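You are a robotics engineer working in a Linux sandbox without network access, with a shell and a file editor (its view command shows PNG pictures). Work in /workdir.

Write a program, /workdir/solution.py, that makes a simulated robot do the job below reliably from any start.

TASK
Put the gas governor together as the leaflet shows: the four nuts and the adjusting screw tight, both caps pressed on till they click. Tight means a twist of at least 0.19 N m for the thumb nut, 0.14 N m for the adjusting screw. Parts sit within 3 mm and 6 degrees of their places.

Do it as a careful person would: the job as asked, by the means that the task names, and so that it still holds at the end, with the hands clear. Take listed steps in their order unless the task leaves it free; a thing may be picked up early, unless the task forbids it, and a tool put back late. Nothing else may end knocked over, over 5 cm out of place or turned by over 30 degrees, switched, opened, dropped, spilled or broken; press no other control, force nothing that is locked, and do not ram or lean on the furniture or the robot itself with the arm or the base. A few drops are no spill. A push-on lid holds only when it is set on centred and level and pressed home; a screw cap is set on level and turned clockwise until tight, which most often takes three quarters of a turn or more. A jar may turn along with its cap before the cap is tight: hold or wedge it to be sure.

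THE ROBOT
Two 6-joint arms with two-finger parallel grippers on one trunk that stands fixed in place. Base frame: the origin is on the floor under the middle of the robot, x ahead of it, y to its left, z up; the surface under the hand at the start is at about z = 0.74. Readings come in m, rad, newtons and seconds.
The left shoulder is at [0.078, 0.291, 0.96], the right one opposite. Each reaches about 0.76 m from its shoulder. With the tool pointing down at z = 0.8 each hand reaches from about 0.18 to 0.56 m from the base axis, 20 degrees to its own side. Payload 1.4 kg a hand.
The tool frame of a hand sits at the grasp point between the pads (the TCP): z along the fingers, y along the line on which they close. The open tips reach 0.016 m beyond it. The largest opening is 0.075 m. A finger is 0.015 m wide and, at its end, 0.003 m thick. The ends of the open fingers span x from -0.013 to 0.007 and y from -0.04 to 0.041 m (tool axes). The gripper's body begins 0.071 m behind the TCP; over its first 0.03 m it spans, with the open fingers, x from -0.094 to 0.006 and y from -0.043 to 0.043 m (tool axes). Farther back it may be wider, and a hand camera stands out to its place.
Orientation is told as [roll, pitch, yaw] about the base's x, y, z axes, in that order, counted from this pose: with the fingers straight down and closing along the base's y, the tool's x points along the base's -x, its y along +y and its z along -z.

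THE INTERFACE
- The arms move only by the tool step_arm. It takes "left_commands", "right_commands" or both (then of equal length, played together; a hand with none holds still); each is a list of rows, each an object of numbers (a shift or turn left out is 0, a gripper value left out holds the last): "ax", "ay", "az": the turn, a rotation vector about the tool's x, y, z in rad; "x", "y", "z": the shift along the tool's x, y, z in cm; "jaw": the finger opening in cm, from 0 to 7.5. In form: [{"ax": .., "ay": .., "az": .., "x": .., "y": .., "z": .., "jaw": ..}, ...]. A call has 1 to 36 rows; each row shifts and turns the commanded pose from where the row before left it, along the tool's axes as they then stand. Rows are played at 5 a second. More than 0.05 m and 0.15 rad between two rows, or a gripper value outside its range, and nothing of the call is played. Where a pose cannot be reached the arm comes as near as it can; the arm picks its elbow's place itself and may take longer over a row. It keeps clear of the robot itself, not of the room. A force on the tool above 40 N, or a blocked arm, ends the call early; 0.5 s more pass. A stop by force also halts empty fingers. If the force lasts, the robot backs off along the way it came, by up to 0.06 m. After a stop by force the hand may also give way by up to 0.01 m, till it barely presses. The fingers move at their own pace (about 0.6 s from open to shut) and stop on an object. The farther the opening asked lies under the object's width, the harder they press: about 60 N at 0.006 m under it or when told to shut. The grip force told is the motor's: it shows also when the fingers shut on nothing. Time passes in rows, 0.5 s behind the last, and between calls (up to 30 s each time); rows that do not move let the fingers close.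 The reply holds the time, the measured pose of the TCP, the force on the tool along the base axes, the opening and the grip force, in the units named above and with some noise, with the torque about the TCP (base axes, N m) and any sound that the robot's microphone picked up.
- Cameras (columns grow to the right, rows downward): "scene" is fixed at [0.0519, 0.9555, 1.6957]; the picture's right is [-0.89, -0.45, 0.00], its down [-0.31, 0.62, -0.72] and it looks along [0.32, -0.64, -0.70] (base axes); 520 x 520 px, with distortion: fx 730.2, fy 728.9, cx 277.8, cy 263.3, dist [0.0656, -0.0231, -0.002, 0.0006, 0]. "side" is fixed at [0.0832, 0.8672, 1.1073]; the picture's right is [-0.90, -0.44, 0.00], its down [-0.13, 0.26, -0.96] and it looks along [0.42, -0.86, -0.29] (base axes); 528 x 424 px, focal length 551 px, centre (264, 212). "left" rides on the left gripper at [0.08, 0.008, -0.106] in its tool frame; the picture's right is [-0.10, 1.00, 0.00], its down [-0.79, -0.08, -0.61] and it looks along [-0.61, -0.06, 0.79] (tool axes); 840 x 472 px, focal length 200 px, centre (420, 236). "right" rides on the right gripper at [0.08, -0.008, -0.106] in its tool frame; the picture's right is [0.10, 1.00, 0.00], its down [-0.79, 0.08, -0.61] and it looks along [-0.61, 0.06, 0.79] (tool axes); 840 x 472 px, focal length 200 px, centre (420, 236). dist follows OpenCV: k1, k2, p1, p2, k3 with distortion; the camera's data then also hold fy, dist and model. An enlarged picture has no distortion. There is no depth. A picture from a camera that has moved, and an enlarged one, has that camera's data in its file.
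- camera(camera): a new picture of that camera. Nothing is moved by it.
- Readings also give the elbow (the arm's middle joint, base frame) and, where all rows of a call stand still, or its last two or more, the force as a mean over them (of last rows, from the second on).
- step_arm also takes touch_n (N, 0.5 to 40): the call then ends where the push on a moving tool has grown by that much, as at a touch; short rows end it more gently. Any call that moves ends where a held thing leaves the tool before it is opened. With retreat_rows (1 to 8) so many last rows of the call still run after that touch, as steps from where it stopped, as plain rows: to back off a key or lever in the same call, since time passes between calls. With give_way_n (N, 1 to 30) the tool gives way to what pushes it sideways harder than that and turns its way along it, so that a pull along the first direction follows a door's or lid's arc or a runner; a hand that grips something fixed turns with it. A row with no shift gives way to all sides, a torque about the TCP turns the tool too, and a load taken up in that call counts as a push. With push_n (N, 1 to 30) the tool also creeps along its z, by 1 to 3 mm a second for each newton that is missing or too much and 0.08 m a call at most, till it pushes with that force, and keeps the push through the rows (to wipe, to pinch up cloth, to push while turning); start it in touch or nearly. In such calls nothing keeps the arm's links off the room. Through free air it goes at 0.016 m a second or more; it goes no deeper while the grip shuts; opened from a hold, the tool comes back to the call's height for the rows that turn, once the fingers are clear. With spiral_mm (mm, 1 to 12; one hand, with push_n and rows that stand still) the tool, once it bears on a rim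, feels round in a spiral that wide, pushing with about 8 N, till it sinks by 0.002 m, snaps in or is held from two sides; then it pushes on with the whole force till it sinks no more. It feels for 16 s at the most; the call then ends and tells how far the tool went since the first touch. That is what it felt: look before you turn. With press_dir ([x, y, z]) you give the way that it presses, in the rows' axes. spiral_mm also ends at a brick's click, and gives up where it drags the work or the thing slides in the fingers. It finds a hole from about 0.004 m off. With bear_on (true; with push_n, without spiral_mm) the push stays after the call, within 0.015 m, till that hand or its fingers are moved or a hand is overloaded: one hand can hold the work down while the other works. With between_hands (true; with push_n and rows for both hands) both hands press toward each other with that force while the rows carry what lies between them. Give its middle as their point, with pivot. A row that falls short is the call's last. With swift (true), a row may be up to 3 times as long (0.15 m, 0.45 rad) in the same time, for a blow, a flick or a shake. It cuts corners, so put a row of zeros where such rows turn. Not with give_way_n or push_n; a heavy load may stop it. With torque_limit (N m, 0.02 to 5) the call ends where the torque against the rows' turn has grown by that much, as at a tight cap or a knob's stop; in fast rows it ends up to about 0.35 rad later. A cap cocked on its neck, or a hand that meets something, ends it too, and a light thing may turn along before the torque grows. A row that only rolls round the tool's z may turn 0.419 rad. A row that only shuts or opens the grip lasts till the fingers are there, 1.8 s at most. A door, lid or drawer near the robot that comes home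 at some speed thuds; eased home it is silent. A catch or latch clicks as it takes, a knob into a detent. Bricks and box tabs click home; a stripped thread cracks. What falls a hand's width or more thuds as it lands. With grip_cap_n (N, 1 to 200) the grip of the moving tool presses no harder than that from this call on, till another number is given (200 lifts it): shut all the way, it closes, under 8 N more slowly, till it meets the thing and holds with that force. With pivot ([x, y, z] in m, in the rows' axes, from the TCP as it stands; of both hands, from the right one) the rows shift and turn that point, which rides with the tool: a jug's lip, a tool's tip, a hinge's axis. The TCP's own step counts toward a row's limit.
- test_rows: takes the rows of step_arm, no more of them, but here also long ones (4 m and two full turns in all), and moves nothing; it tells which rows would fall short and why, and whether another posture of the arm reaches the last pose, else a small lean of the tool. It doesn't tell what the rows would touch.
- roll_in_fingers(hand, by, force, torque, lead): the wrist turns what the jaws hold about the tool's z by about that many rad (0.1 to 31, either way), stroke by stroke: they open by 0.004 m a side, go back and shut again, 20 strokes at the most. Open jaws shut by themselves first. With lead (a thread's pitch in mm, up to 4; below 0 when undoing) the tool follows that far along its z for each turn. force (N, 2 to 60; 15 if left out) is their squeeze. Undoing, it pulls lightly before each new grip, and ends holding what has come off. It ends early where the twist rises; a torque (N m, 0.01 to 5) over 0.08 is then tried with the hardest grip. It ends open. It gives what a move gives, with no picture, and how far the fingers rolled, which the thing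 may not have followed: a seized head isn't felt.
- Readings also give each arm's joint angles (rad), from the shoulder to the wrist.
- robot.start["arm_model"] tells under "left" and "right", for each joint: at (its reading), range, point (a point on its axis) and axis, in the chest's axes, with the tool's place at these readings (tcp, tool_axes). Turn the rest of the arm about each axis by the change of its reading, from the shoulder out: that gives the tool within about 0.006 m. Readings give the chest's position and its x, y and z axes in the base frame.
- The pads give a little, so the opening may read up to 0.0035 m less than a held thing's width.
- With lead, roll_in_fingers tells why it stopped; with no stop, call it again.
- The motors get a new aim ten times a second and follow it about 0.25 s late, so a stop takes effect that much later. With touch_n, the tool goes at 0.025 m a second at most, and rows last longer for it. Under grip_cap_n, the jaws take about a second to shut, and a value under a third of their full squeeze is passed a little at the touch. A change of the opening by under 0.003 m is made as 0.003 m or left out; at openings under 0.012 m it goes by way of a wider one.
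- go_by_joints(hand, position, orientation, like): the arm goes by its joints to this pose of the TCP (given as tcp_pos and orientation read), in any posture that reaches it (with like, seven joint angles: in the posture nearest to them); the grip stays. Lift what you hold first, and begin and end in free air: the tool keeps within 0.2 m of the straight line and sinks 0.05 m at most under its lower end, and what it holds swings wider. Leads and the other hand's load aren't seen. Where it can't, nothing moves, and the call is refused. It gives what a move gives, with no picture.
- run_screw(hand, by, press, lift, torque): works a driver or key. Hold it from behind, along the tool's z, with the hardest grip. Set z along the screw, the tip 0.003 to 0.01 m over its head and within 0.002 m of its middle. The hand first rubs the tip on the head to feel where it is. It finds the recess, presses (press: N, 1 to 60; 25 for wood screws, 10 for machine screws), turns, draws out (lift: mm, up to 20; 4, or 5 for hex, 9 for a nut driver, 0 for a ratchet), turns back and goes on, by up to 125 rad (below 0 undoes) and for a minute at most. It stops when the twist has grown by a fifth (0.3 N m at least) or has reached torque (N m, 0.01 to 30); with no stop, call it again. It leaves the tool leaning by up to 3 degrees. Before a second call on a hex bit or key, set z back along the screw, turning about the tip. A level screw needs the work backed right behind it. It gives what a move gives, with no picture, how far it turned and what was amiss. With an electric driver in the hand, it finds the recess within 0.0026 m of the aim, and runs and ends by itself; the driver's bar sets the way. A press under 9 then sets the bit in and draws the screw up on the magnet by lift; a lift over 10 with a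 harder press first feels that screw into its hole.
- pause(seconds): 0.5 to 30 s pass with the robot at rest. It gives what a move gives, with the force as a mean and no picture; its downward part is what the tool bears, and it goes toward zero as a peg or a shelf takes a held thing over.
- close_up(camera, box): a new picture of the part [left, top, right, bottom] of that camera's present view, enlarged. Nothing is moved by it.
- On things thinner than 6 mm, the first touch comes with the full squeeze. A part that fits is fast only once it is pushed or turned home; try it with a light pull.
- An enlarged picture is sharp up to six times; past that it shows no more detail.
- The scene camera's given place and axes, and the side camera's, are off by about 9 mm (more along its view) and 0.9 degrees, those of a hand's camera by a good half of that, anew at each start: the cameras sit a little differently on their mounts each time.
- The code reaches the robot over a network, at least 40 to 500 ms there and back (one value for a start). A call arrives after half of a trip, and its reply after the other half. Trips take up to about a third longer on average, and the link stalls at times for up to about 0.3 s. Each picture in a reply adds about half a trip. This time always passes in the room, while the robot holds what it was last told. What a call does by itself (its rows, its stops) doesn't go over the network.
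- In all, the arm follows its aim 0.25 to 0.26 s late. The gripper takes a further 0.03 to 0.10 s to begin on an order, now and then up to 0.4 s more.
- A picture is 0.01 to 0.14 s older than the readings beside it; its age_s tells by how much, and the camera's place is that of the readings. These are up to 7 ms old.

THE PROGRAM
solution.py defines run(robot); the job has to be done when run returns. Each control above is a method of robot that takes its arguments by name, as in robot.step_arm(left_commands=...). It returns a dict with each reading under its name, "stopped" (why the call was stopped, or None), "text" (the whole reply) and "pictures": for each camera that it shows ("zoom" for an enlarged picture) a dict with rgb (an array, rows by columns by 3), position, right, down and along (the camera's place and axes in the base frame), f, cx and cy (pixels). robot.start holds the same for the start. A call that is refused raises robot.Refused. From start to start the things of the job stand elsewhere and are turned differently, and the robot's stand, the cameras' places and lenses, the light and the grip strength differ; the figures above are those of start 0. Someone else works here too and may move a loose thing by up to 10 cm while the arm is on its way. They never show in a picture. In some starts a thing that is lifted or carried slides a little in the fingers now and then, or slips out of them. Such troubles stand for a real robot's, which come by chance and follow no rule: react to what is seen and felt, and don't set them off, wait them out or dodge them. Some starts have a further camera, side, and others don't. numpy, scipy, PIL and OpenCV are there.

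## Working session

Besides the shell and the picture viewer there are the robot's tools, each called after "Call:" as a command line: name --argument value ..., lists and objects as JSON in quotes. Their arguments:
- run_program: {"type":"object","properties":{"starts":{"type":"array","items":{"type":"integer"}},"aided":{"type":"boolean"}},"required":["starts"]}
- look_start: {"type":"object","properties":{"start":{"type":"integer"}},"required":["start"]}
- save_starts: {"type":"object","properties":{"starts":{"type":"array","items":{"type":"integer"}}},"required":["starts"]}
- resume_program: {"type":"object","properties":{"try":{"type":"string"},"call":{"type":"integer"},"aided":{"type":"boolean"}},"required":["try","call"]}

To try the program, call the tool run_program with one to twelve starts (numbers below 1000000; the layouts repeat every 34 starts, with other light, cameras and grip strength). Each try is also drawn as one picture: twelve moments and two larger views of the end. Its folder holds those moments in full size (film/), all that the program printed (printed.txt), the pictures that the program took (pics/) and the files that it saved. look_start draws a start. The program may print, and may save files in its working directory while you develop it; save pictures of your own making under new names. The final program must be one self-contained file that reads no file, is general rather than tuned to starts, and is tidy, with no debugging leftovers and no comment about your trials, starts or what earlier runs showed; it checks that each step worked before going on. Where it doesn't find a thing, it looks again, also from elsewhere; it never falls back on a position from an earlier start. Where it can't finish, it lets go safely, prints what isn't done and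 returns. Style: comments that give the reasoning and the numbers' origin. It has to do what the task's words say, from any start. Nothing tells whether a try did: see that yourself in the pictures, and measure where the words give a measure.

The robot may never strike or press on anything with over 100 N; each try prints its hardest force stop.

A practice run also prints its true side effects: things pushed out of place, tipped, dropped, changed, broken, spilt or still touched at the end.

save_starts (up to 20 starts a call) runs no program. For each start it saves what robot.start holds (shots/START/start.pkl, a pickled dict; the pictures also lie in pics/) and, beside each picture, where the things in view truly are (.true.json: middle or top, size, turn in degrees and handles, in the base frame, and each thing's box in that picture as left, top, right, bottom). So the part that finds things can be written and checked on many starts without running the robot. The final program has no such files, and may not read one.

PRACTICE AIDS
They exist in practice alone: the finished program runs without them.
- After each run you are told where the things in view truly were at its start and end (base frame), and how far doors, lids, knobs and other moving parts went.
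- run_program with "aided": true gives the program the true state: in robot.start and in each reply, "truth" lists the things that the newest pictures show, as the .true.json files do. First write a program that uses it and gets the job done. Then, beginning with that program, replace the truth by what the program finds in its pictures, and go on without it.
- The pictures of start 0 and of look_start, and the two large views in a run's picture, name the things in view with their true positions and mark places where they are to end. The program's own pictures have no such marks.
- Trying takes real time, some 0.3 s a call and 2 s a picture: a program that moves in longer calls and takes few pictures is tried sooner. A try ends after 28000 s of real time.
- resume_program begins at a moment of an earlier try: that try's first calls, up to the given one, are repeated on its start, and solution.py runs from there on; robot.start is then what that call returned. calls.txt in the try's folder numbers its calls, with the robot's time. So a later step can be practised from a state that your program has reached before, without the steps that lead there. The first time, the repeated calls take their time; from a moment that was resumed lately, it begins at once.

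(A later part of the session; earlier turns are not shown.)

```bash
cd /workdir && cat src/60_handling.py
```

```text
# ---------------------------------------------------------------- picking up and setting down

class Lost(Trouble):
    """A thing is not where it was thought to be. Its pose is dropped, so that it is looked for."""

    def __init__(self, thing, how='is not where it was'):
        super().__init__(f'the {thing.name} {how}')
        thing.pose = None


# For each part: its width where it is gripped, the height of the fingertips over its foot, and the
# squeeze (N). The tips stay just above any shoulder, and high enough to clear the governor.
HOLDS = {
    'body': (35.2, 22.0, 200), 'filter ring': (36.0, 19.0, 30), 'valve spindle': (8.0, 35.5, 40),
    'diaphragm': (26.8, 5.0, 3), 'spring': (24.0, 22.0, 25), 'spring button': (26.0, 5.5, 25),
    'cover': (36.0, 36.0, 200), 'thumb nut': (24.0, 4.0, 30), 'adjusting screw': (24.0, 13.5, 30),
    'dust cap': (43.0, 11.0, 25), 'test point cap': (15.0, 7.0, 25),
}
# Where along its axis a toppled part is gripped, and its width there.
WAISTS = {'filter ring': (17, 36.0), 'valve spindle': (21, 12.4), 'spring': (19, 24.0), 'spring button': (10, 26.0),
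          'thumb nut': (9.5, 24.0), 'adjusting screw': (10, 28.5), 'dust cap': (14, 43.0), 'test point cap': (10, 15.0)}
RUBBER = 'diaphragm'  # the whole of it narrows in a grip, by about 1 mm for each newton
TILTS = np.radians([0, 12, 22, 30, 37, 43, 48])  # beyond the last one the camera meets the bench
# Leaning back, the hand's slide meets it at 35 degrees. From the one limit to the other, the hand turns a
# toppled part so far that it falls the rest of the way.
RIGHTING = np.radians([46, -31])


class Grasp:
    """A way to hold a thing; `grip` is the thing's pose in the tool frame. The body is wider than the jaws
    open, so it is taken by the wall between its bore and a side, or the end of a port."""

    def __init__(self, arm, thing, heading, tilt, side=0, ahead=0.0):
        self.arm, self.thing, self.tilt = arm, thing, tilt
        self.width, tip, self.squeeze = HOLDS[thing.name]
        self.rise = thing.shape.height - tip + 14
        # The part's axis crosses the pads 5 mm behind their tips, whose lower corner is at `tip`.
        pads = 5 * math.cos(tilt) + 6 * abs(math.sin(tilt))
        spot = thing.pose @ [0, 0, tip + pads]
        self.posture = Pose()  # how it is to be set down
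        if thing.toppled:
            waist, self.width = WAISTS[thing.name]
            spot = thing.pose @ [0, 0, waist]
            spot[2] = max(spot[2], TABLE + 2.5 + pads)
            self.rise = thing.posts[:, 3].max() - spot[2] + pads + 14
        if side:
            # The inner finger's edges meet the bore's rim 14.8 mm from its axis, if their middle is abreast of it.
            self.width += 23.9 * math.sin(heading - thing.pose.yaw) ** 2
            spot += about_z(heading) @ [13.4 * tilt - 6, side * (14.8 + self.width / 2), 0]
        axes = pointing_down(heading, tilt)
        spot += about_z(heading) @ [ahead, 0, 0]
        self.grip = Pose(spot - axes @ [0, 0, Gripper.TIP - 5], axes).inv() @ thing.pose
        self.empty = self.width - max(3.5, 0.35 * self.width)  # an opening that tells that the thing is gone
        self.askew = thing.lying and abs(ahead) + abs(math.sin(heading - thing.pose.azimuth)) > 0.01
        if self.askew:
            self.straddle()
        if thing.toppled:
            self.lay(tilt)
        self.opening = self.width + 12
        self.room = self.score = None

    def straddle(self):
        """Sets the fingers round whatever of a lying thing is between them. Being askew to it, they turn it
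        as they shut, so any opening that is left will do."""
        points = self.grip @ self.thing.shape.filling
        across = points[Gripper(0).contains(points * [1, 0, 1], 3.0), 1]
        self.grip = self.grip.moved([0, -(across.min() + across.max()) / 2, 0])
        self.width, self.empty = np.ptp(across) + 2, 4.0

    def lay(self, tilt):
        """Plans to set the thing down as it lies in the fingers when the hand has this tilt."""
        held = Pose(R=pointing_down(0, tilt) @ self.grip.R)
        leaning = self.thing.shape.leaning(held.lean)
        self.posture = Pose(leaning.t, about_z(-held.azimuth) @ held.R)

    def fouls(self):
        """Whether the fingers would shut on a wider part of a toppled thing, such as the spindle's disc."""
        edges = self.grip @ self.thing.shape.blocks()[0]
        return self.thing.toppled and not self.askew and Gripper(self.width + 7).contains(edges, 2.0).any()

    def pose(self, place=None):
        """The tool's pose with the thing at a place, or else where it stands."""
        return (place or self.thing.pose) @ self.grip.inv()


class Handler:
    def __init__(self, robot):
        self.link = Link(robot)
        self.arms = [Arm(self.link, 'left'), Arm(self.link, 'right')]
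        self.bench = Bench()
        self.reserved = []
        self.active = None  # the arm that is out over the bench

    # moving about

    def move(self, arm, pose, **options):
        if arm.held is self.bench.body:
            options.setdefault('stride', 12)  # it is near the arm's payload
        for _ in range(3):
            stopped = arm.line(pose, **options)['stopped']
            if not stopped:
                return
            self.feel(arm)
            if 'left the tool' not in stopped:  # a light grip may lose touch for a moment and yet hold
                break
        raise Trouble(f'the {arm.name} arm was stopped on its way')

    def feel(self, arm):
        """Checks by the jaws' opening that a held thing is still between them."""
        self.link.rest()
        grasp = arm.grasp
        if grasp and arm.opening < grasp.empty:
            arm.grasp = None
            self.bench.things.append(grasp.thing)
            raise Lost(grasp.thing, 'is not in the fingers')

    def above(self, arm, pose, extra=0.0):
        """The pose lifted until the fingers and their load clear all parts on the bench."""
        lowest = (pose @ [0, 0, Gripper.TIP])[2] - 5
        if arm.grasp:
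            load = pose @ arm.grasp.grip
            lowest = min(lowest, load.t[2] - arm.held.shape.radius * math.sin(load.lean))
            lowest -= 20 * arm.held.toppled  # room for the hand to swing
        return arm.drawn_in(pose.raised(max(0.0, self.bench.ceiling() + extra - lowest)))

    def leeway(self, arm, pose, points):
        """The least room that points in the tool frame have to the furniture and to the robot. That keeps
        clear of itself by its readings, so these count too."""
        return min(self.bench.room(pose @ points), off_robot(pose @ points) - 3, off_robot(arm.as_read(pose) @ points))

    def across(self, arm, goal):
        """The ends of the way to above a goal: so high that it is nowhere tight, or no more so than they are."""
        points = Gripper(arm.opening if arm.grasp else 75).hull()
        if arm.grasp:
            points = np.vstack([points, arm.grasp.grip @ arm.held.shape.blocks()[0]])
        for extra in range(0, 200, 20):
            start, end = self.above(arm, arm.pose, extra), self.above(arm, goal, extra)
            rooms = [self.leeway(arm, pose, points) for pose in [start] + arm.between(start, end, 15)]
            if min(rooms) >= min(rooms[0], rooms[-1], 12) - 3:
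                break
        if extra: say('  over', extra, start.t, end.t, np.array([rooms[0], min(rooms), rooms[-1]]))  #DBG
        return [start, end]

    def travel(self, arm, goal, opening=None):
        """Goes up, across and down, after getting the other arm out of the way. Empty jaws open meanwhile."""
        if self.active not in (None, arm):
            self.park(self.active)
        self.active, opening = arm, None if arm.grasp else opening
        for leg, pose in enumerate(self.across(arm, goal) + [goal]):
            step = arm.pose.inv() @ pose
            if np.linalg.norm(step.t) > 4 or np.linalg.norm(rotvec(step.R)) > 0.03:
                self.move(arm, pose, opening=opening if leg else None)
        if opening is not None and abs(arm.opening - opening) > 2:
            arm.jaws(opening)

    def park(self, arm):
        self.active = None
        self.travel(arm, self.above(arm, Pose([250, 430 * arm.side, 950], pointing_down(0.6 * arm.side))))
        self.active = None

    def room(self, arm, pose, opening, rise, things, bend=BEND):
        """The least room that the hand has at a pose and on its way there from above; negative if
        a joint comes within 2 degrees of its limit, or the elbow is bent by less than `bend`."""
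        hover = pose.raised(rise)
        if min(arm.margin(pose), arm.margin(hover)) < 0.035 or min(arm.bend(pose), arm.bend(hover)) < bend:
            return -100.0
        hull = Gripper(opening).hull()
        points, top = pose @ hull, self.above(arm, hover)
        path = np.vstack([points, hover.moved((top.t - hover.t) / 2) @ hull, hover @ hull])
        rear = points[hull[:, 2] < -40]
        # The camera has to see over half of what lies round the fingertips, and all of it is best. With the
        # hand tilted by 20 degrees or more, it is so low that not only the beam gets in the way.
        eye = hover @ arm.mount.t
        sight = 40 - 80 * behind_beam(eye, pose.t + circle(12)).mean()
        if pose.lean < 2.8:
            sight = min(sight, 3 + clearance(np.linspace(pose @ [0, 0, Gripper.TIP - 5], eye, 24), things))
        return min(clearance(path, things), rear[:, 2].min() - TABLE, self.leeway(arm, pose, hull), sight)

    def grasps(self, thing, arms, tilts, things, bend=BEND, tight=False):
        """All ways to take a thing that leave the hand 3 mm of room, the best first. In a `tight` spot 2 mm
        have to do, the jaws open less, the hand may also lean back, the pads may take the thing by their
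        edges, and a lying thing may be taken askew."""
        found, turns, aheads = [], np.arange(-105, 106, 15), [0]
        if tight:
            tilts, turns, aheads = np.r_[tilts, -TILTS[1:4]], np.arange(-126, 127, 7), [0, -6, 4.5]
        for arm in arms:
            bearing = arm.bearing(thing.pose.t)
            ways = [(bearing + turn, 0, ahead) for turn in np.radians(turns) for ahead in aheads]
            if thing.name == 'body':
                ways = [(thing.pose.yaw + k * math.pi / 2, side, 0) for k in range(4) for side in (1, -1)]
            elif thing.lying:
                ways = [(thing.pose.azimuth + k * math.pi, 0, 0) for k in (0, 1)] + ways * tight
            for heading, side, ahead in ways:
                for tilt in tilts if arm.distance(thing.pose.t) < 740 else ():
                    grasp = Grasp(arm, thing, heading, tilt, side, ahead)
                    grasp.opening -= 5 * tight
                    pose = grasp.pose()
                    grasp.room = self.room(arm, pose, grasp.opening, grasp.rise, things, bend)
                    if grasp.room > 3 - tight and not grasp.fouls():
                        grasp.score = (min(grasp.room, 14) + 40 * min(arm.margin(pose), 0.12) - 12 * abs(tilt)
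                                       + 25 * min(arm.bend(pose), 0.8) - 1.5 * abs(wrap(heading - bearing))
                                       - 0.7 * abs(ahead))
                        # Held square on, the narrowed diaphragm still spans the studs, and the cover hides less.
                        if thing.name in PLATES:
                            grasp.score -= 12 * abs(wrap(heading - thing.pose.yaw, math.pi / 2))
                        if grasp.askew:
                            grasp.score -= 4 + 8 * abs(wrap(heading - thing.pose.azimuth, math.pi / 2))
                        found.append(grasp)
        return sorted(found, key=lambda grasp: -grasp.score)

    def onward_grasps(self, thing, arms, things, bend=BEND):
        """The grasps that get on with the job: from straight above, or for a toppled thing those that right it."""
        if not thing.toppled:
            return self.grasps(thing, arms, TILTS[:1], things, bend)
        grasps = self.grasps(thing, arms, RIGHTING, things, bend)
        for grasp in grasps:
            grasp.lay(RIGHTING.sum() - grasp.tilt)
        return [grasp for grasp in grasps if grasp.posture.lean < thing.pose.lean - 1]

    # seeing; a right fit finds half of an outline or more, a wrong one under a third

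    def match(self, view, thing, lean, spot, reach):
        """The best fit of a thing that rests near a spot with this lean, at any turn."""
        shape, known = thing.shape, self.bench.others(thing)
        others = [(other.shape, other.pose) for other in known]
        pose, ranges = standing(spot) @ shape.leaning(lean), (0.96, 0.98, 1, 1.02, 1.04)
        sigmas = shape.doubts(pose, 7, 0.008)
        if not lean:
            yaws = shape.yaws(min(shape.symmetry, math.pi) / 2, 0.08)
            return locate(view, shape, pose, reach, sigmas, others, yaws, ranges, level=True)
        # A gleaming stem passes for a rim seen edge on, so each eighth of the turn gets its own fit.
        sectors = [yaws for yaws in np.array_split(shape.yaws(math.pi, 0.08, lean), 8) if len(yaws)]
        fit = max((locate(view, shape, pose, reach + shape.height / 4, sigmas, others, yaws, ranges, level=True)
                   for yaws in sectors), key=lambda fit: fit.support)
        # Such a plain outline is also found on the leaflet, on other parts and among shadows.
        fit.support *= allowance(pose) * stands_out(view, Thing(thing.name, fit.pose), known)
        return fit

    def measure(self, arm, thing, reach, turn=0.05):
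        """Fits a standing thing near its pose. Its height is left free, as the arm is a few mm off in that too."""
        shape = thing.shape
        others = [(other.shape, other.pose) for other in self.bench.others(thing)]
        view = arm.look(thing.pose @ [0, 0, shape.height / 2], shape.size + reach / 2)
        if arm.grasp and arm.held.shape.symmetry:
            view.blot(*view.blockers[-1])
        fit = locate(view, shape, thing.pose, reach, shape.doubts(thing.pose, 5, 0.006), others,
                     yaws=shape.yaws(turn, 0.05, thing.pose.lean), ranges=(0.975, 1, 1.025), level=True)
        log('observe', thing.name, fit, np.r_[fit.pose.t - thing.pose.t, math.degrees(wrap(fit.pose.yaw - thing.pose.yaw))], view, [(shape, fit.pose, others)])  #DBG
        return fit

    def observe(self, arm, thing, reach=20.0):
        """Measures a thing afresh, and returns how far it was off. A poor fit is followed by a wider search."""
        fit = self.measure(arm, thing, reach)
        if fit.support <= 0.43:
            fit = max(fit, self.measure(arm, thing, 32, 0.4), key=lambda fit: fit.support)
        if fit.support * allowance(thing.pose) < 0.35:
            raise Lost(thing)
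        return thing.adopt(fit.pose)

    def glimpse(self, arm, thing):
        """The same where only a strip of it shows past the held thing, which is too little for a wide search."""
        fit = self.measure(arm, thing, 6)
        return thing.adopt(fit.pose) if fit.support > 0.43 and fit.shown > 50 else 0.0

    def glance(self, arm):
        """Before the hand goes down: a thing nearby that has left its place may now be in the way."""
        for thing in self.bench.vacated(Plan([arm.look()])):
            if np.linalg.norm(thing.pose.t[:2] - arm.pose.t[:2]) < 200 + thing.shape.radius:
                raise Lost(thing)

    def inspect(self, arm):
        """Measures how the held thing lies in the fingers, and returns whether it showed there. It may
        have slid along the pads, or swung round the line on which they close."""
        self.feel(arm)
        grasp, shape = arm.grasp, arm.held.shape
        if arm.held.name == RUBBER:
            shape = shape.squashed(unit(grasp.grip.R[1] * [1, 1, 0]), min(1.0, (arm.opening + 0.2) / grasp.width))
        expected, pads = arm.pose @ grasp.grip, arm.pose @ Pose([0, 0, Gripper.TIP - 5])
        view = arm.look(expected @ [0, 0, shape.height / 2], shape.size + 5)
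        view.blockers.pop()
        sigmas = [1.5, 1.5, 1.0, 0.03, 0.03, shape.yaw_doubt]
        fit = locate(view, shape, expected, 3, sigmas, yaws=shape.yaws(0.05))
        fit = refine(view, shape, fit.pose, sigmas, prior=expected, reach=1.0)
        if fit.support < 0.55:
            others = [locate(view, shape, pads @ Pose(R=rotation([0, swing, 0])) @ pads.inv() @ expected, 10,
                             [3, 3, 3, 0.08, 0.08, shape.yaw_doubt], yaws=shape.yaws(0.1),
                             ranges=(0.95, 0.975, 1, 1.025, 1.05), keep=1) for swing in np.arange(-4, 5) * 0.09]
            # The best of many tries always gains a little, so it has to gain more than that.
            fit = max([fit] + others, key=lambda other: other.support + 0.1 * (other is fit))
        seen = arm.pose.inv() @ fit.pose
        log('inspect', arm.held.name, fit, np.r_[seen.t - grasp.grip.t, np.degrees(rotvec(seen.R @ grasp.grip.R.T))], view, [(shape, fit.pose)])  #DBG
        if fit.support > 0.35:
            grasp.grip = seen
        return fit.support > 0.35

    # taking and leaving

    def lower(self, arm, pose, force, stride=1.5):
        """Sinks slowly toward a pose until something bears `force`. Returns how far above it the tool ends.
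        The joints' friction can pass for a touch, so one counts only if the next try gets no farther."""
        for _ in range(6):
            before = arm.pose.t[2]
            stopped = arm.line(pose, stride=stride, touch_n=force)['stopped']
            rd(arm, 'lower')  #DBG
            if arm.pose.t[2] < pose.t[2] + 1 or arm.pose.t[2] > before - (0.8 if stopped else 0.1):
                break
        return arm.pose.t[2] - pose.t[2]

    def pick(self, grasp):
        arm, thing = grasp.arm, grasp.thing
        self.travel(arm, self.above(arm, grasp.pose().raised(grasp.rise)), grasp.opening)
        self.glance(arm)
        self.move(arm, grasp.pose().raised(grasp.rise))
        if self.observe(arm, thing) > 12:
            raise Trouble(f'the {thing.name} has moved')
        arm.settle(grasp.pose().raised(grasp.rise - 8), 0.8)
        if self.observe(arm, thing, 6) > 5:
            raise Trouble(f'the {thing.name} has moved')
        thing.steady = False
        if self.lower(arm, grasp.pose(), 8, stride=4) < 3:
            arm.settle(grasp.pose(), 0.8, stride=4, touch_n=10)
            arm.jaws(0, grip_cap_n=grasp.squeeze)
            rd(arm, 'shut')  #DBG
            if arm.opening > grasp.width + 4:
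                arm.jaws(min(arm.opening + 8, 75))
        if arm.opening > grasp.width + 4:
            self.move(arm, arm.pose.raised(grasp.rise), stride=8)
            raise Lost(thing, 'or something near it stopped the fingers')
        arm.grasp, grasp.grip = grasp, arm.pose.inv() @ thing.pose
        self.bench.things.remove(thing)
        self.move(arm, arm.pose.raised(12), stride=4)
        self.inspect(arm)

    def release(self, arm, gap=4.0):
        """Opens a little and draws the fingers straight up, clear of the thing."""
        grasp, arm.grasp = arm.grasp, None
        arm.jaws(max(grasp.width + 2 * gap, 15))
        self.move(arm, arm.drawn_in(arm.pose.raised(grasp.rise)), stride=8)

    def set_down(self, arm, place):
        grasp, thing, toppled = arm.grasp, arm.held, arm.held.toppled
        self.travel(arm, self.above(arm, grasp.pose(place)))
        self.glance(arm)
        self.inspect(arm)
        self.move(arm, grasp.pose(place).raised(14))
        arm.settle(grasp.pose(place).raised(8), 1.5)
        self.lower(arm, grasp.pose(place).raised(-12), 9 if thing is self.bench.body else 4)
        thing.pose = thing.settled(arm.pose @ grasp.grip)
        self.bench.things.append(thing)
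        self.release(arm)
        self.observe(arm, thing)
        # Which end of a lying part is which shows poorly, so it may now be standing on its head.
        if toppled and not thing.toppled and thing.leans[-1] > 3:
            view = arm.look(thing.pose @ [0, 0, thing.shape.height / 2], thing.shape.size + 20)
            fit = max((self.match(view, thing, lean, thing.pose.t, 8) for lean in (0, math.pi)),
                      key=lambda fit: fit.merit)
            log('righted', thing.name, fit, math.degrees(fit.pose.lean), view, [(thing.shape, fit.pose)])  #DBG
            if fit.pose.lean > 1:
                thing.pose = thing.settled(fit.pose)

    @contextmanager
    def keeping_free(self, stand_in):
        """Meanwhile nothing is set down where this thing would stand."""
        self.reserved.append(stand_in)
        try:
            yield
        finally:
            self.reserved.pop()

    def free_place(self, grasp, takers, strict, ignored=()):
        """Where a thing, held in this way, can be set down: best, or if `strict` only, where one of
        `takers` gets it from above, some 350 mm from its base. None if there is no place."""
        arm, thing = grasp.arm, grasp.thing
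        heading = heading_of(grasp.pose(grasp.posture))
        least = 3 if thing.toppled else 7  # room for the hand, which has to come near the bench to right a thing
        things = self.bench.others(thing, *ignored) + self.reserved
        posts = np.vstack([other.posts for other in things] + [np.zeros(4)])
        spots = np.mgrid[245:640:15, -560:560:15].reshape(2, -1).T.astype(float)
        free = (np.linalg.norm(spots[:, None] - posts[:, :2], axis=2) - posts[:, 2]).min(1)
        free = np.minimum(free, self.bench.on_mat[Plan.cells(spots)]) - thing.shape.radius
        reach = np.min([abs(np.linalg.norm(spots - taker.base, axis=1) - 355) for taker in takers], 0)
        stretch = np.linalg.norm(spots - arm.base, axis=1) - 450
        cost = (4 * np.maximum(45 - free, 0) + 3 * np.maximum(reach - 70, 0) + 3 * np.maximum(stretch, 0)
                + 0.2 * np.linalg.norm(spots - thing.pose.t[:2], axis=1))
        good = (free > 16) & (stretch < 170) & (reach < (125 if strict else 250))
        for spot in spots[good][np.argsort(cost[good])][:250]:
            for turn in (0, 0.4, -0.4, 0.8, -0.8, 1.3, -1.3):
                place = standing(spot, arm.bearing(spot) + turn - heading) @ grasp.posture
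                if self.room(arm, grasp.pose(place), grasp.width + 8, grasp.rise, things) > least:
                    # The place is only known to some mm, so the taker needs room to spare.
                    there = Thing(thing.name, thing.settled(place))
                    if not strict or any(way.room > least + 1 for way in
                                         self.onward_grasps(there, takers, things, BEND + 0.15)):
                        return place
                    if not there.toppled:  # an upright one is as good or bad at any turn
                        break
        return None

    def shift(self, thing, takers, strict):
        """Brings a thing to a free place, with the hand tilted if need be. Returns whether there was a way."""
        return self.carry(self.grasps(thing, self.arms, TILTS, self.bench.others(thing), 0.0), takers, strict)

    def places(self, grasps, takers, strict, ignored=()):
        """Yields the best of these grasps for each arm and tilt, with a free place, if there is one."""
        best = {(grasp.arm, grasp.tilt): grasp for grasp in reversed(grasps)}
        for grasp in sorted(best.values(), key=lambda grasp: -grasp.score):
            place = self.free_place(grasp, takers, strict, ignored)
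            if place:
                yield grasp, place

    def carry(self, grasps, takers, strict):
        """Moves a thing by one of these grasps, unless it would end much as it is. Returns whether it did."""
        for grasp, place in self.places(grasps, takers, strict):
            change = grasp.thing.pose.inv() @ place
            if strict or np.linalg.norm(change.t) > 30 or change.lean > 0.5:
                say('shift', grasp.thing.name, grasp.thing.pose.t[:2], place.t[:2], round(math.degrees(grasp.thing.pose.lean)), round(math.degrees(place.lean)), grasp.arm.name, round(math.degrees(grasp.tilt)))  #DBG
                self.pick(grasp)
                self.set_down(grasp.arm, place)
                return True
        return False

    def loose_near(self, thing, place):
        """The other loose parts within a hand's length of a place, the nearest first."""
        gaps = {other: np.linalg.norm(other.pose.t - place.t) - other.shape.radius
                for other in self.bench.others(thing, self.bench.body)}
        return [other for other in sorted(gaps, key=gaps.get) if gaps[other] < 160]

    def free(self, thing, tight=False):
        """Moves a neighbour that keeps the hands from a thing. Returns whether there was one."""
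        with self.keeping_free(Thing('cover', thing.pose)):
            return any(self.grasps(thing, self.arms, TILTS, self.bench.others(thing, other), 0.0, tight)
                       and self.shift(other, self.arms, False) for other in self.loose_near(thing, thing.pose))

    def make_room(self, thing, grasps, takers):
        """Moves a part away from where a thing could be handed over. Returns whether there was one."""
        for _, place in self.places(grasps, takers, True, self.bench.others(self.bench.body)):
            with self.keeping_free(Thing('body', place)):
                return any(self.shift(other, self.arms, False) for other in self.loose_near(thing, place))
        return False

    def bring(self, thing, takers):
        """Makes one move toward having a thing where `takers` get it. Returns whether there was any."""
        for tight in (False, True):
            grasps = self.grasps(thing, self.arms, TILTS, self.bench.others(thing), 0.0, tight)
            if (self.carry(grasps, takers, True) or self.carry(grasps, takers, False)
                    or self.make_room(thing, grasps, takers) or self.free(thing, tight)):
                return True
        return False

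    def fetch(self, thing, takers):
        """Returns the one of `takers` that then holds the thing from straight above. A part that is
        stuck on the governor is first stood on the bench, where it comes to lie level."""
        for _ in range(7):
            arms = self.arms if thing.toppled else takers
            grasps = self.onward_grasps(thing, arms, self.bench.others(thing))
            if thing.toppled:
                if self.carry(grasps, arms, True) or self.carry(grasps, arms, False):
                    continue
            elif grasps and thing.grounded:
                self.pick(grasps[0])
                return grasps[0].arm
            if not self.bring(thing, arms):
                break
        raise Trouble(f'the {thing.name} could not be brought within reach')

    def empty_hands(self):
        for arm in self.arms:
            if arm.grasp:
                self.set_down(arm, self.free_place(arm.grasp, [arm], False) or arm.held.pose)
```

```bash
cd /workdir && sed -n 268,296p runs/074_start190/log.txt | cut -c1-230; grep -n "TRUE\|surveyed\|DROP" runs/074_start190/log.txt | cut -c1-400 | tail -12; awk '$0 ~ /16[23][0-9]/' runs/074_start190/calls.txt | head -12 | cut -c1-200
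```

```text
t1552 l lower p [358.92 339.63 758.02] F [ 0.50 -1.10 -1.00] w24.6 g22 stopped in row 3 (left hand): the force on the tool changed 
#150 observe spring button 0.75/114 [-0.05  0.46 -0.39 -0.00]
#151 righted spring button 0.73/114 0.3682126964030224
#152 observe spring button 0.65/132 [-1.06 -0.70 -1.46  0.00]
#153 observe spring button 0.69/132 [ 0.19 -0.59  0.12 -0.00]
t1572 l lower p [363.51 339.50 761.42] F [ 0.00 -0.10  0.70] w37.8 g0 
t1574 l lower p [363.70 338.98 760.03] F [-0.10 -0.20  0.40] w37.8 g0 
t1576 l shut p [362.90 339.47 759.13] F [-0.10  1.30  0.40] w24.6 g21 
#154 inspect spring button 0.72/106 [ 0.19  0.23  0.08 -0.35  0.63 -0.00]
RESULT ok spring button body aim [351 402] true ([370, 365, 747], 180, 'gap 41') 1403.5 175
#155 inspect spring button 0.69/106 [-0.10 -0.03  0.15 -0.00 -0.01  0.00]
t1588 l lower p [364.22 339.54 759.11] F [-0.20 -0.10  2.30] w24.6 g22 stopped in row 10 (left hand): the force on the tool changed
t1590 l lower p [363.93 340.04 759.21] F [ 1.50 -0.60  0.90] w24.6 g21 stopped in row 3 (left hand): the force on the tool changed 
#156 observe spring button 0.64/132 [ 0.11 -0.36 -1.79  0.00]
STEP spring 1593.6
shift spring [630.85 259.87] [470.00 250.00] 0 0 left 30
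#157 observe spring 0.56/136 [ 1.45 -3.03 -3.31 -0.00]
#158 observe spring 0.53/136 [ 1.01  0.29 -0.04 -0.00]
t1611 l lower p [627.66 257.89 778.14] F [-1.60 -0.20  0.20] w36.7 g0 
t1612 l lower p [627.94 256.90 775.71] F [2.00 0.40 0.40] w36.7 g0 
t1618 l shut p [627.31 257.80 774.54] F [ 0.60 -0.30  0.50] w22.6 g21 
#159 inspect spring 0.82/109 [ -1.56   0.22 -11.41   0.91  19.40  -0.76]
#160 inspect spring 0.47/57 [-3.74  1.87 -9.38  0.05 15.62 -0.08]
  >> t1631 stops so far: 1, the hardest at 69 N
  STOP t1631 stopped in row 3 (left hand): the force on the tool passed its limit at 69 N (the readings are from after the stop); the commanded pose is now the measured one
  >> t1632 stops so far: 1, the hardest at 69 N
TROUBLE the left arm was stopped on its way 1632.1
  >> t1638 stops so far: 1, the hardest at 69 N
  >> t1640 stops so far: 1, the hardest at 69 N
181:surveyed 1101.4 [('diaphragm', [399.0, 181.0]), ('spring', [631.0, 260.0]), ('cover', [499.0, -27.0]), ('thumb nut', [472.0, 311.0]), ('thumb nut', [353.0, 51.0]), ('thumb nut', [371.0, -52.0]), ('thumb nut', [381.0, -104.0]), ('adjusting screw', [486.0, -121.0]), ('dust cap', [567.0, -193.0]), ('test point cap', [526.0, 244.0]), ('body', [398.0, 483.0]), ('spring button', [395.0, 325.0]), ('f
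223:DROP spring button part aim [383  30] true ([385, 32, 747], 0, 'gap 373') 1262.2
225:surveyed 1328.7 [('diaphragm', [399.0, 181.0]), ('spring', [631.0, 260.0]), ('cover', [499.0, -27.0]), ('thumb nut', [472.0, 311.0]), ('thumb nut', [353.0, 51.0]), ('thumb nut', [371.0, -52.0]), ('thumb nut', [381.0, -104.0]), ('adjusting screw', [486.0, -121.0]), ('dust cap', [567.0, -193.0]), ('test point cap', [526.0, 244.0]), ('body', [398.0, 483.0]), ('filter ring', [454.0, 384.0]), ('spr
244:DROP spring button body aim [351 402] true ([370, 365, 747], 180, 'gap 41') 1403.5
248:surveyed 1475.1 [('diaphragm', [399.0, 181.0]), ('spring', [631.0, 260.0]), ('cover', [499.0, -27.0]), ('thumb nut', [472.0, 311.0]), ('thumb nut', [353.0, 51.0]), ('thumb nut', [371.0, -52.0]), ('thumb nut', [381.0, -104.0]), ('adjusting screw', [486.0, -121.0]), ('dust cap', [567.0, -193.0]), ('test point cap', [526.0, 244.0]), ('body', [398.0, 483.0]), ('filter ring', [454.0, 384.0]), ('spr
374:DROP spring part aim [442 315] true ([448, 309, 759], 0, 'gap 114') 1727.5
408:surveyed 1792.5 [('diaphragm', [399.0, 181.0]), ('cover', [499.0, -27.0]), ('thumb nut', [472.0, 311.0]), ('thumb nut', [353.0, 51.0]), ('thumb nut', [371.0, -52.0]), ('thumb nut', [381.0, -104.0]), ('adjusting screw', [486.0, -121.0]), ('dust cap', [567.0, -193.0]), ('test point cap', [526.0, 244.0]), ('body', [398.0, 483.0]), ('filter ring', [454.0, 384.0]), ('spring button', [364.0, 340.0])
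474:DROP spring body aim [389 559] true ([390, 563, 759], 0, 'gap 13') 1866.6
508:surveyed 1932.0 [('diaphragm', [399.0, 181.0]), ('cover', [499.0, -27.0]), ('thumb nut', [472.0, 311.0]), ('thumb nut', [353.0, 51.0]), ('thumb nut', [371.0, -52.0]), ('thumb nut', [381.0, -104.0]), ('adjusting screw', [486.0, -121.0]), ('dust cap', [567.0, -193.0]), ('test point cap', [526.0, 244.0]), ('body', [398.0, 483.0]), ('filter ring', [454.0, 384.0]), ('spring button', [364.0, 340.0])
554:surveyed 2016.6 [('diaphragm', [399.0, 181.0]), ('cover', [499.0, -27.0]), ('thumb nut', [472.0, 311.0]), ('thumb nut', [353.0, 51.0]), ('thumb nut', [371.0, -52.0]), ('thumb nut', [381.0, -104.0]), ('adjusting screw', [486.0, -121.0]), ('dust cap', [567.0, -193.0]), ('test point cap', [526.0, 244.0]), ('body', [398.0, 483.0]), ('filter ring', [454.0, 384.0]), ('spring button', [364.0, 340.0])
651:DROP filter ring body aim [355 393] true ([316, 357, 758], 90, 'gap 59') 2132.5
688:surveyed 2203.7 [('diaphragm', [399.0, 181.0]), ('cover', [499.0, -27.0]), ('thumb nut', [472.0, 311.0]), ('thumb nut', [353.0, 51.0]), ('thumb nut', [371.0, -52.0]), ('thumb nut', [381.0, -104.0]), ('adjusting screw', [486.0, -121.0]), ('dust cap', [567.0, -193.0]), ('test point cap', [526.0, 244.0]), ('body', [398.0, 483.0]), ('spring button', [364.0, 340.0]), ('spring', [409.0, 295.0]), ('f
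1130 1621.0 s pause
1131 1621.4 s close_up
1132 1623.2 s step_arm
1133 1626.3 s step_arm
1134 1627.6 s pause
1135 1627.8 s camera
1136 1628.4 s close_up
1137 1630.8 s step_arm
1138 1632.1 s pause
1139 1637.9 s step_arm
1140 1639.9 s step_arm
1620 2290.4 s pause
```

```bash
cd /workdir && cat src/80_assembly.py
```

```text
# ---------------------------------------------------------------- putting it together

class Step:
    """A part and its place in the governor. Heights are those of its foot, in the body's frame: `entry`
    where it could first touch, `rest` where it is let go, `seat` where it ends."""

    def __init__(self, name, entry, rest, seat, at=(0, 0), turns=0, tips=None, twist=0.0):
        self.name, self.shape, self.width = name, SHAPES[name], HOLDS[name][0]
        self.entry, self.rest, self.seat, self.at = entry, rest, seat, at
        self.thread, self.twist = 2 * math.pi * turns, twist  # the turn till it seats, and the twist to end with
        self.tips = tips or rest + HOLDS[name][1]  # how low the fingertips get
        self.headings = 32 if name == RUBBER else 10 if turns else 2  # the hand's choice, 3 degrees apart
        self.placed = self.redone = False
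        self.turned = 0.0

    @property
    def height(self):
        """Where the placed part should be by now."""
        return np.interp(self.turned, [0, self.thread], [self.rest, self.seat]) if self.thread else self.seat


def leaflet():
    """The steps in the leaflet's order; the nuts go crosswise, so that the diaphragm is clamped evenly.
    The twists are the task's plus 0.11 N m, twice the friction in the wrist's reading."""
    return [Step('filter ring', 38, 23, 12),  # the fingers do not fit into the bore; it drops the last bit
            Step('valve spindle', 45, 12, 12), Step('diaphragm', 70, 70, 46), Step('spring', 65.5, 60, 60),
            Step('spring button', 98, 93, 93), Step('cover', 108, 48, 48),
            *[Step('thumb nut', 70, 60, 54, STUDS[k], turns=6, tips=59.5, twist=0.30) for k in (0, 2, 1, 3)],
            Step('adjusting screw', 118.5, 113, 108, turns=3, tips=125.5, twist=0.25),
            Step('test point cap', 54, 46, 43, NIPPLE), Step('dust cap', 133, 114, 111)]


# The tightest fits leave 0.6 mm of play, and the pictures may be off by as much or twice that. These are
# the sideways aims of three rounds, each after a fresh look.
PECKS = [[(0, 0)] + [radius * about_z(start + k * 2 * math.pi / n)[:2, 0] for k in range(n)]
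         for radius, start, n in ((0.8, 0, 5), (1.5, 0, 8), (1.1, 0.5, 7))]


def sides(swing):
    """The middle of a run of headings, and one to either side."""
    return [swing[k * len(swing) // 4] for k in (2, 1, 3)]


class Assembler(Surveyor):
    def __init__(self, robot):
        super().__init__(robot)
        self.done, self.steps = [], leaflet()  # those finished, and those still to do

    @property
    def built(self):
        """The governor's shape as the finished steps left it."""
        shape = SHAPES['body']
        for step in self.done:
            shape = shape.plus(step.shape, (*step.at, step.seat))
        return shape

    # where to work

    def hand_at(self, step, heading, tips, site=None):
        return Pose((site or self.bench.body.pose) @ [*step.at, tips + Gripper.TIP], pointing_down(heading))

    def hover(self, arm, step, heading):
        return arm.drawn_in(self.hand_at(step, heading, step.rest + step.shape.height + 14))

    def swing(self, arm, step, site=None):
        """The longest run of headings, clockwise, at which this hand has room for a step."""
        site = site or self.bench.body.pose
        # Off the middle, the hand's back has to miss the cover's tube.
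        things = [Thing('cover', site.raised(48))] if any(step.at) else []
        longest = run = []
        for heading in arm.bearing(site.t) + np.radians(np.arange(126, -127, -3)):
            pose = self.hand_at(step, heading, step.tips, site)
            room = self.room(arm, pose, step.width + 8, step.entry - step.rest + 10, things)
            run = run + [heading] if room > 3.5 else []
            longest = max(longest, run, key=len)
        return longest

    def workers(self, step):
        """The arms that can do a step, each with its swing. A cramped one is left out if the other is not."""
        swings = {arm: self.swing(arm, step) for arm in self.arms}
        most = max(map(len, swings.values()))
        if most <= step.headings / 2:
            raise Trouble(f'no hand has room to fit the {step.name}')
        least = max(min(step.headings, most - 1), 0.4 * most if any(step.at) else 0)
        return {arm: swing for arm, swing in swings.items() if len(swing) > least}

    def suits(self, site, spare):
        """Whether all steps can be done there, with `spare` more headings than they should have."""
        return all(any(len(self.swing(arm, step, site)) > step.headings + spare for arm in self.arms)
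                   for step in reversed(self.steps))

    def sites(self):
        """Likely poses for the governor, each with the things that stand in the way. Those that take
        the fewest things moved or passed from arm to arm come first."""
        body, bench = self.bench.body, self.bench
        parts = bench.others(body)
        places = np.array([part.pose.t[:2] for part in parts]).reshape(-1, 2)
        found = []
        for spot in np.mgrid[300:460:12, -500:501:12].reshape(2, -1).T.astype(float):
            near = [arm for arm in self.arms if arm.distance(spot) < 435]
            if bench.on_mat[Plan.cells(spot)] < 85 or bench.unblocked[Plan.cells(spot)] < 165:
                continue
            far = np.all([np.linalg.norm(places - arm.base, axis=1) > 470 for arm in near], 0)
            # An arm cannot turn a nut that points straight at it. So a side faces the arm that works
            # alone, or the middle between the two; the nipple faces neither.
            facings = [arm.bearing(spot) for arm in near if 300 < arm.distance(spot) < 395] + [0.0] * (len(near) > 1)
            for yaw in [facing + k * math.pi / 2 for facing in facings for k in (0, 1, -1)]:
                if (standing(spot, yaw) @ np.insert(STUDS, 2, 0, 1))[:, 0].min() < BEAM[1, 0] + 107:
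                    continue
                gaps = Thing('body', standing(spot, yaw)).gaps(parts)
                cost = ((far | (gaps < 24)).sum() + np.clip(45 - gaps, 0, 21).sum() / 60
                        + np.linalg.norm(spot - body.pose.t[:2]) / 300)
                found.append((cost, standing(spot, yaw), [part for part, gap in zip(parts, gaps) if gap < 24]))
        return [site[1:] for site in sorted(found, key=lambda site: site[0])]

    def arrange(self):
        """Takes one step toward a better site: moves a part out of its way, or else the body onto it.
        Returns whether there was any such step."""
        body = self.bench.body
        grasps = self.grasps(body, self.arms, TILTS, self.bench.others(body), 0.0)[:40]
        fast = self.bench.pinned()  # and parts for which no other place was found
        for site, in_the_way in self.sites():
            things = self.bench.others(body, *in_the_way)
            grasp = next((grasp for grasp in grasps if fast.isdisjoint(in_the_way)
                          and self.room(grasp.arm, grasp.pose(site), grasp.width + 8, grasp.rise, things) > 7), None)
            if grasp and self.suits(site, 4):
                say('site', site.t, round(math.degrees(site.yaw)), grasp.arm.name, round(math.degrees(grasp.tilt)), round(grasp.width), [t.name for t in in_the_way])  #DBG
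                if not in_the_way:
                    self.pick(grasp)
                    self.set_down(grasp.arm, site)
                    return True
                with self.keeping_free(Thing('body', site)):
                    if self.shift(in_the_way[0], [min(self.arms, key=lambda arm: arm.distance(site.t))], False):
                        return True
                fast.add(in_the_way[0])
        return self.shift(body, self.arms, True) or self.free(body)

    # setting parts in

    def note(self, step, placed):
        step.placed = placed
        self.bench.body.shape = self.built.plus(step.shape, (*step.at, step.height)) if placed else self.built

    def set_in(self, arm, step, heading):
        """Lowers the held part to where it rests in the governor, and lets go."""
        body, grasp = self.bench.body, arm.grasp

        def tool(height):
            yaw = heading - heading_of(grasp.grip.inv())
            if step.shape.symmetry:
                yaw += wrap(body.pose.yaw - yaw, step.shape.symmetry)
            return grasp.pose(Pose(body.pose @ [*step.at, height], about_z(yaw)))

        # A square part hides most of the governor, which is then first measured from 110 mm to the side.
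        aside = np.zeros(3)
        if step.shape.symmetry:
            aside = max((110 * side * tool(0).R[:, 1] for side in (1, -1)),
                        key=lambda shift: min(arm.margin(tool(step.entry + 8).moved(shift)), 0.1) + shift[0] / 5000)
        for misses in PECKS:
            self.travel(arm, self.above(arm, tool(step.entry + 8).moved(aside)))
            self.inspect(arm)
            for _ in range(4):  # each fit is held back a little by the last height
                if self.observe(arm, body) < (1 if step.shape.symmetry else 5):
                    break
            self.review(arm)
            self.travel(arm, tool(step.entry + 10))
            self.inspect(arm)
            for _ in range(3):
                arm.settle(tool(step.entry + 7), 0.7)
                if (self.glimpse(arm, body) if step.shape.symmetry else self.observe(arm, body, 6)) < 0.7:
                    break
            if step.name == RUBBER:
                return self.lay_on_studs(arm, step, tool(step.rest))
            if self.peck(arm, step, tool(step.rest), misses):
                self.note(step, True)
                return self.release(arm, 3)
            self.move(arm, tool(step.entry + 10), stride=4)
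        raise Trouble(f'the {step.name} does not go in')

    def sink(self, arm, pose):
        """Goes straight down toward a pose in calls of 2 mm, each of which makes up for the joints' sideways
        lag so far. Three that get nowhere mean a touch of about 5 N. Returns how high above it the tool ends."""
        heights = [arm.pose.t[2] - pose.t[2]]
        while heights[-1] > 0.7 and (len(heights) < 5 or heights[-4] - heights[-1] > 1.5):
            arm.line(pose.raised(heights[-1] - 2), touch_n=5)
            heights.append(arm.pose.t[2] - pose.t[2])
            say('  sink', arm.pose.t - pose.t, arm.reading('wrist_force'), (arm.link.reply['stopped'] or '')[:0] + '!' * bool(arm.link.reply['stopped']))  #DBG
        return heights[-1]

    def peck(self, arm, step, goal, misses):
        """Tries to sink the held part to its rest, aiming off by each of `misses` in turn and lifting it
        in between. Heights are known to 3 mm; a part that is caught stays higher by the depth of its fit."""
        for miss in misses:
            aim = goal.moved([*miss, 0])
            arm.settle(aim.raised(arm.pose.t[2] - goal.t[2] + (4 if any(miss) else 0)))
            high = self.sink(arm, aim.raised(-2)) - 2
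            say('ends', step.name, arm.pose.t - goal.t, np.array(miss))  #DBG
            self.feel(arm)
            if high < min(0.6 * (step.entry - step.rest), 6):
                return True
        return False

    def lay_on_studs(self, arm, step, pose):
        """Even the lightest grip narrows the diaphragm too much for the studs. So it is laid on their tips,
        4 mm off, and then slid on."""
        heading = heading_of(pose)
        start = pose.moved(4 * about_z(heading)[:, 0])
        arm.settle(start.raised(4))
        self.feel(arm)
        self.sink(arm, start.raised(-1))
        part, arm.grasp = arm.held, None
        part.pose = self.bench.body.pose.raised(STUD_TOP)
        self.bench.things.append(part)
        # Let go all at once, it would still be narrow enough to tip.
        arm.play([arm.opening + 3.2] + [arm.read] * 4 + [step.width + 12])
        check(self, step)  #DBG
        for _ in range(4):
            self.move(arm, self.hand_at(step, heading_of(arm.pose), step.rest + 30), stride=8)
            arm.settle(self.hover(arm, step, heading), 1.5)
            self.observe(arm, self.bench.body, 6)
            fit = self.sight_square(arm, step, [Pose([0, 0, STUD_TOP])], 0.01)
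            if fit.support < 0.45:
                break
            self.slide_on(arm, step, heading, fit.pose.t - self.bench.body.pose.t)
        self.bench.things.remove(part)
        self.note(step, True)

    def slide_on(self, arm, step, heading, offset):
        """The flat pads push the diaphragm's hub only the way they close. They first centre it sideways, and
        after a quarter turn take it past the middle, where its four holes meet the studs together."""
        ahead, left, _ = about_z(heading).T
        along = offset @ ahead
        cage = self.hand_at(step, heading, step.rest + 8)
        # The rubber and the arm give by 1 mm before it slides.
        arm.settle(cage.moved(along * ahead - np.clip(offset @ left / 2, -1, 1) * left), stride=6)
        arm.play([step.width + 0.5, arm.read, step.width + 12], grip_cap_n=10)
        check(self, step)  #DBG
        cage = self.hand_at(step, heading - math.pi / 2, step.rest + 8)
        arm.settle(cage.moved(along * ahead), 0.8)
        arm.jaws(step.width + 3)
        arm.settle(cage.moved(-math.copysign(6, along) * ahead), 1.2, stride=1.2)
        arm.jaws(step.width + 12)
        check(self, step)  #DBG

    def press(self, arm, step, heading, force):
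        """Pushes on the middle of a part's top with the shut fingertips. Returns how high over its seat
        that leaves it. The arm gives by up to 1 mm for each newton, so it is sent that much deeper."""
        top, deeper = step.shape.height, 2 + force
        arm.jaws(0, grip_cap_n=10)
        arm.settle(self.hand_at(step, heading, step.rest + top + 6), 0.7)
        high = self.lower(arm, self.hand_at(step, heading, step.seat + top - deeper), force) - deeper
        say('pressed', step.name, force, round(high, 1))  #DBG
        self.move(arm, self.hover(arm, step, heading), stride=12)
        arm.jaws(step.width + 8)
        return high

    # checking

    def sight(self, arm, step):
        """The best fit of a placed part, at any height from its seat to where it enters."""
        body, shape = self.bench.body, step.shape
        self.observe(arm, body, 10)
        view = arm.look(body.pose @ [*step.at, step.seat + shape.height / 2], shape.size + 12)
        others = [(self.built, body.pose)]
        fits = [refine(view, shape, body.pose @ Pose([*step.at, height]), [0.8, 0.8, 3, 0.05, 0.05, 0.02], others,
                       reach=1.2) for height in np.arange(step.seat, step.entry + 2, 2.0)]
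        fit = max(fits, key=lambda fit: fit.support * (fit.shown > 20))
        log('sight', step.name, fit, np.r_[(body.pose.inv() @ fit.pose).t, step.height, math.degrees(fit.pose.lean)], view, [(shape, fit.pose, others)])  #DBG
        return fit

    def sight_square(self, arm, step, poses, doubt):
        """The best fit of a square part near these poses in the body's frame; it may lean by `doubt` more."""
        body, shape = self.bench.body, step.shape
        view = arm.look(body.pose @ [0, 0, STUD_TOP], shape.size + 15)
        sigmas = [4, 4, 40 * doubt, doubt, doubt, 0.1]
        fit = max((locate(view, shape, body.pose @ pose, 15, sigmas, yaws=shape.yaws(0.15), level=True)
                   for pose in poses), key=lambda fit: fit.support)
        log('caught', step.name, fit, np.r_[(body.pose.inv() @ fit.pose).t, math.degrees(fit.pose.lean)], view, [(shape, fit.pose)])  #DBG
        return fit

    def seated(self, step, pose):
        pose = self.bench.body.pose.inv() @ pose
        return pose.t[2] < step.height + 3.5 and pose.lean < 0.1

    def search_governor(self, step):
        """Looks from three sides for a missing part that may be caught on the governor, or even in its place."""
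        arm, swing = max(((arm, self.swing(arm, step)) for arm in self.arms), key=lambda worker: len(worker[1]))
        if not swing:
            return
        # A square part lies on its seat, on the studs' tips, or on both: 24 mm over 88 mm is 0.27 rad.
        poses = [Pose([0, 0, step.seat]), Pose([0, 0, STUD_TOP])] + [
            Pose([0, 0, (step.seat + STUD_TOP) / 2], rotation(about_z(k * math.pi / 4) @ [0.27, 0, 0]))
            for k in range(8)]
        fits = []
        for heading in sides(swing):
            self.travel(arm, self.above(arm, self.hand_at(step, heading, step.entry + step.shape.height + 14)), 75)
            fits.append(self.sight_square(arm, step, poses, 0.06) if step.shape.symmetry else self.sight(arm, step))
            if fits[-1].support > 0.55:
                break
        fit = max(fits, key=lambda fit: fit.support)
        if fit.support > 0.45:
            part = next(thing for thing in self.bench.missing() if thing.name == step.name)
            part.pose = fit.pose
            if self.seated(step, fit.pose):
                self.bench.things.remove(part)
                self.note(step, True)

    def misplaced(self, arm, step, swing):
        """Looks at a placed part, from up to three sides. Returns its pose if no picture shows it where
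        it should be and one shows it higher; if it shows in none, what the fingers felt stands."""
        check(self, step)  #DBG
        wrong = None
        for heading in [None] + sides(swing)[1:]:
            if heading is not None:
                self.move(arm, self.hover(arm, step, heading))
            fit = self.sight(arm, step)
            if fit.support > 0.35:
                if self.seated(step, fit.pose):
                    return None
                wrong = fit.pose
        return wrong

    def review(self, arm):
        """The spring and its button stand loose, and are easily knocked off. Before the next part hides
        one of them, it has to show; else its step is taken up again, once."""
        for step in self.done[-1:]:
            if step.name.startswith('spring') and not step.redone:
                fit = self.sight(arm, step)
                if fit.shown > 40 and fit.support < 0.2:
                    step.redone = True
                    self.steps.insert(0, self.done.pop())
                    self.take_back(step, None)

    def take_back(self, step, pose):
        """Makes a badly placed part a loose thing again, so that the step starts over. With no pose, it is
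        looked for."""
        self.note(step, False)
        self.bench.things.append(Thing(step.name, pose))
        raise Trouble(f'the {step.name} does not sit right')

    # threads

    def turn(self, arm, rows, **options):
        reply = arm.play(rows, **options)
        if reply['stopped']:
            raise Trouble('the hand was stopped while it turned')
        return reply[f'{arm.name}_moment'][2]

    def reach_for(self, arm, step, heading):
        """Brings the open fingers round a nut or the screw, wherever the turning has left the governor."""
        self.note(step, True)
        self.observe(arm, self.bench.body, 6)
        if arm.settle(self.hand_at(step, heading, step.tips), 0.7, stride=6)['stopped']:
            raise Trouble(f'the fingers were stopped on their way to the {step.name}')

    def run_down(self, arm, step, swing):
        """Spins a nut or the screw down, as many turns as its thread is long. The grip is so light that
        the pads slip before the governor does."""
        arm.jaws(step.width + 8, grip_cap_n=18)
        while step.turned < step.thread:
            self.reach_for(arm, step, swing[0])
            rows, start, turned = [], step.turned, step.turned
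            while turned < min(step.thread, start + 12):
                angle = min(swing[0] - swing[-1], step.thread - turned + 0.1)
                path = [arm.as_read(self.hand_at(step, heading, step.tips))
                        for heading in np.linspace(swing[0], swing[0] - angle, math.ceil(angle / 0.4) + 1)]
                # The arm lags by a row, so each way ends with a row that stands still.
                stroke = [step.width - 2.5, *path[1:], path[-1], step.width + 8, *path[-2::-1], path[0]]
                if len(rows + stroke) > 36:
                    self.turn(arm, rows, swift=True)
                    rows, step.turned = [], turned
                rows += stroke
                turned += angle - 0.035  # less the wrist's play
            self.turn(arm, rows, swift=True)
            step.turned = turned

    def tighten(self, arm, step, swing):
        """Turns on in steps of 0.1 rad with the hardest grip until the wrist feels the twist, for a turn at
        most. The hand aims 8 mm low, which presses the governor onto the mat so that it does not turn along."""
        headings = np.arange(swing[0], max(swing[-1], swing[0] - 1.6) - 0.01, -0.1)
        for _ in range(math.ceil(7 / (headings[0] - headings[-1]))):
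            self.reach_for(arm, step, swing[0])
            arm.jaws(0, grip_cap_n=200)
            if abs(arm.opening - step.width) > 4:
                raise Trouble(f'the {step.name} is not between the fingers')
            path = [arm.as_read(self.hand_at(step, heading, step.tips - 8)) for heading in headings]
            self.turn(arm, [path[0]] * 4)
            twists = [0.0]
            for before, after in zip(path, path[1:]):
                twists.append(self.turn(arm, [after] * 4, origin=before))
                # The reading has 0.05 N m of noise, so the one before has to bear it out, unless it is far over.
                tight = twists[-1] > step.twist + (0 if twists[-2] > step.twist - 0.1 else 0.1)
                if tight:
                    break
            say('twists', np.array(twists))  #DBG
            arm.play([after.raised(8)] * 3, opening=step.width + 8, origin=after)
            if tight:
                return True
        return False

    def screw_down(self, arm, step, swing):
        self.move(arm, self.hover(arm, step, swing[0]))
        try:
            self.run_down(arm, step, swing)
            check(self, step)  #DBG
            tight = self.tighten(arm, step, swing)
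        finally:
            arm.jaws(step.width + 8)
        self.move(arm, self.hover(arm, step, heading_of(arm.pose)), stride=8)
        if not tight:
            step.turned = step.thread / 2
            raise Trouble(f'the {step.name} does not get tight')
        if self.misplaced(arm, step, swing):
            raise Trouble(f'the {step.name} jams before it is down')

    # the job

    def parts_for(self, step):
        return [thing for thing in self.bench.others() if thing.name == step.name]

    def ready(self, step):
        return bool(self.bench.body.pose and (step.placed or self.parts_for(step)))

    def do(self, step):
        swings = self.workers(step)
        if step.placed:
            arm = max(swings, key=lambda arm: len(swings[arm]))
        else:
            part = min(self.parts_for(step), key=lambda part: min(arm.distance(part.pose.t) for arm in swings))
            arm = self.fetch(part, list(swings))
        swing = swings[arm]
        heading = sides(swing)[0]
        if step.placed:
            self.travel(arm, self.above(arm, self.hover(arm, step, heading)), step.width + 8)
            self.observe(arm, self.bench.body)
            self.move(arm, self.hover(arm, step, heading))
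        else:
            self.link.heard = ''
            self.set_in(arm, step, heading + (math.pi / 4 if step.name == RUBBER else 0))
        if step.name == RUBBER:
            # Caught on the studs, its hub stays 11 mm high or more; without it, the spindle is 9.5 mm lower.
            high = self.press(arm, step, heading, 5)
            if not -4.5 < high < 5.5:
                self.take_back(step, None)
        if step.name.endswith('cap'):
            for force in (10, 16, 24):
                self.press(arm, step, heading, force)
                if 'snap' in self.link.heard:
                    break
            else:
                self.take_back(step, self.sight(arm, step).pose)
        wrong = not step.turned and self.misplaced(arm, step, swing)
        if wrong:
            self.take_back(step, wrong)
        if step.thread:
            self.screw_down(arm, step, swing)
        self.note(step, True)
        self.done.append(self.steps.pop(0))

    def assemble(self):
        """Works through the steps. After trouble it takes stock and tries again, eight times for each step."""
        self.calibrate()
        troubles = 0
        while self.steps:
            step = self.steps[0]
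            try:
                for swerve in (0, 0.2, -0.2) if troubles or not self.ready(step) else ():
                    if self.bench.missing():
                        self.survey(swerve)
                        check_survey(self)  #DBG
                    self.empty_hands()
                    lost = any(thing.name == step.name for thing in self.bench.missing())
                    if lost and self.bench.body.pose and not step.placed:
                        self.search_governor(step)
                if not self.ready(step):
                    troubles = math.inf
                    raise Trouble('not found: ' + ', '.join(thing.name for thing in self.bench.missing()))
                dump(self)  #DBG
                # Only the bare body can be lifted.
                for _ in range(10 if self.bench.body.shape is SHAPES['body'] else 0):
                    if self.suits(self.bench.body.pose, 2) and not self.bench.pinned() or not self.arrange():
                        break
                    dump(self)  #DBG
                say('STEP', step.name, self.link.reply['time_s'])  #DBG
                self.do(step)
                troubles = 0
            except Trouble as trouble:
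                say('TROUBLE', trouble, self.link.reply['time_s'])  #DBG
                troubles += 1
                if troubles > 8:
                    raise

    def leave(self):
        """Stands whatever is still in the fingers on the bench, and takes both hands clear."""
        for _ in range(3):
            try:
                self.empty_hands()
                for arm in sorted(self.arms, key=lambda arm: arm is not self.active):
                    self.park(arm)
                return
            except Trouble as trouble:
                print(f'While clearing the hands: {trouble}.')


def run(robot):
    assembler = Assembler(robot)
    try:
        assembler.assemble()
    except Trouble as trouble:
        print(f'Stopped: {trouble}.')
    except Exception as error:  # a picture or reading that makes no sense must not leave a part in the air
        print(f'Stopped by {error!r}.')
    assembler.leave()
    left = ', '.join(step.name for step in assembler.steps)
    print(f'Not done: {left}.' if left else 'The governor is put together.')
```

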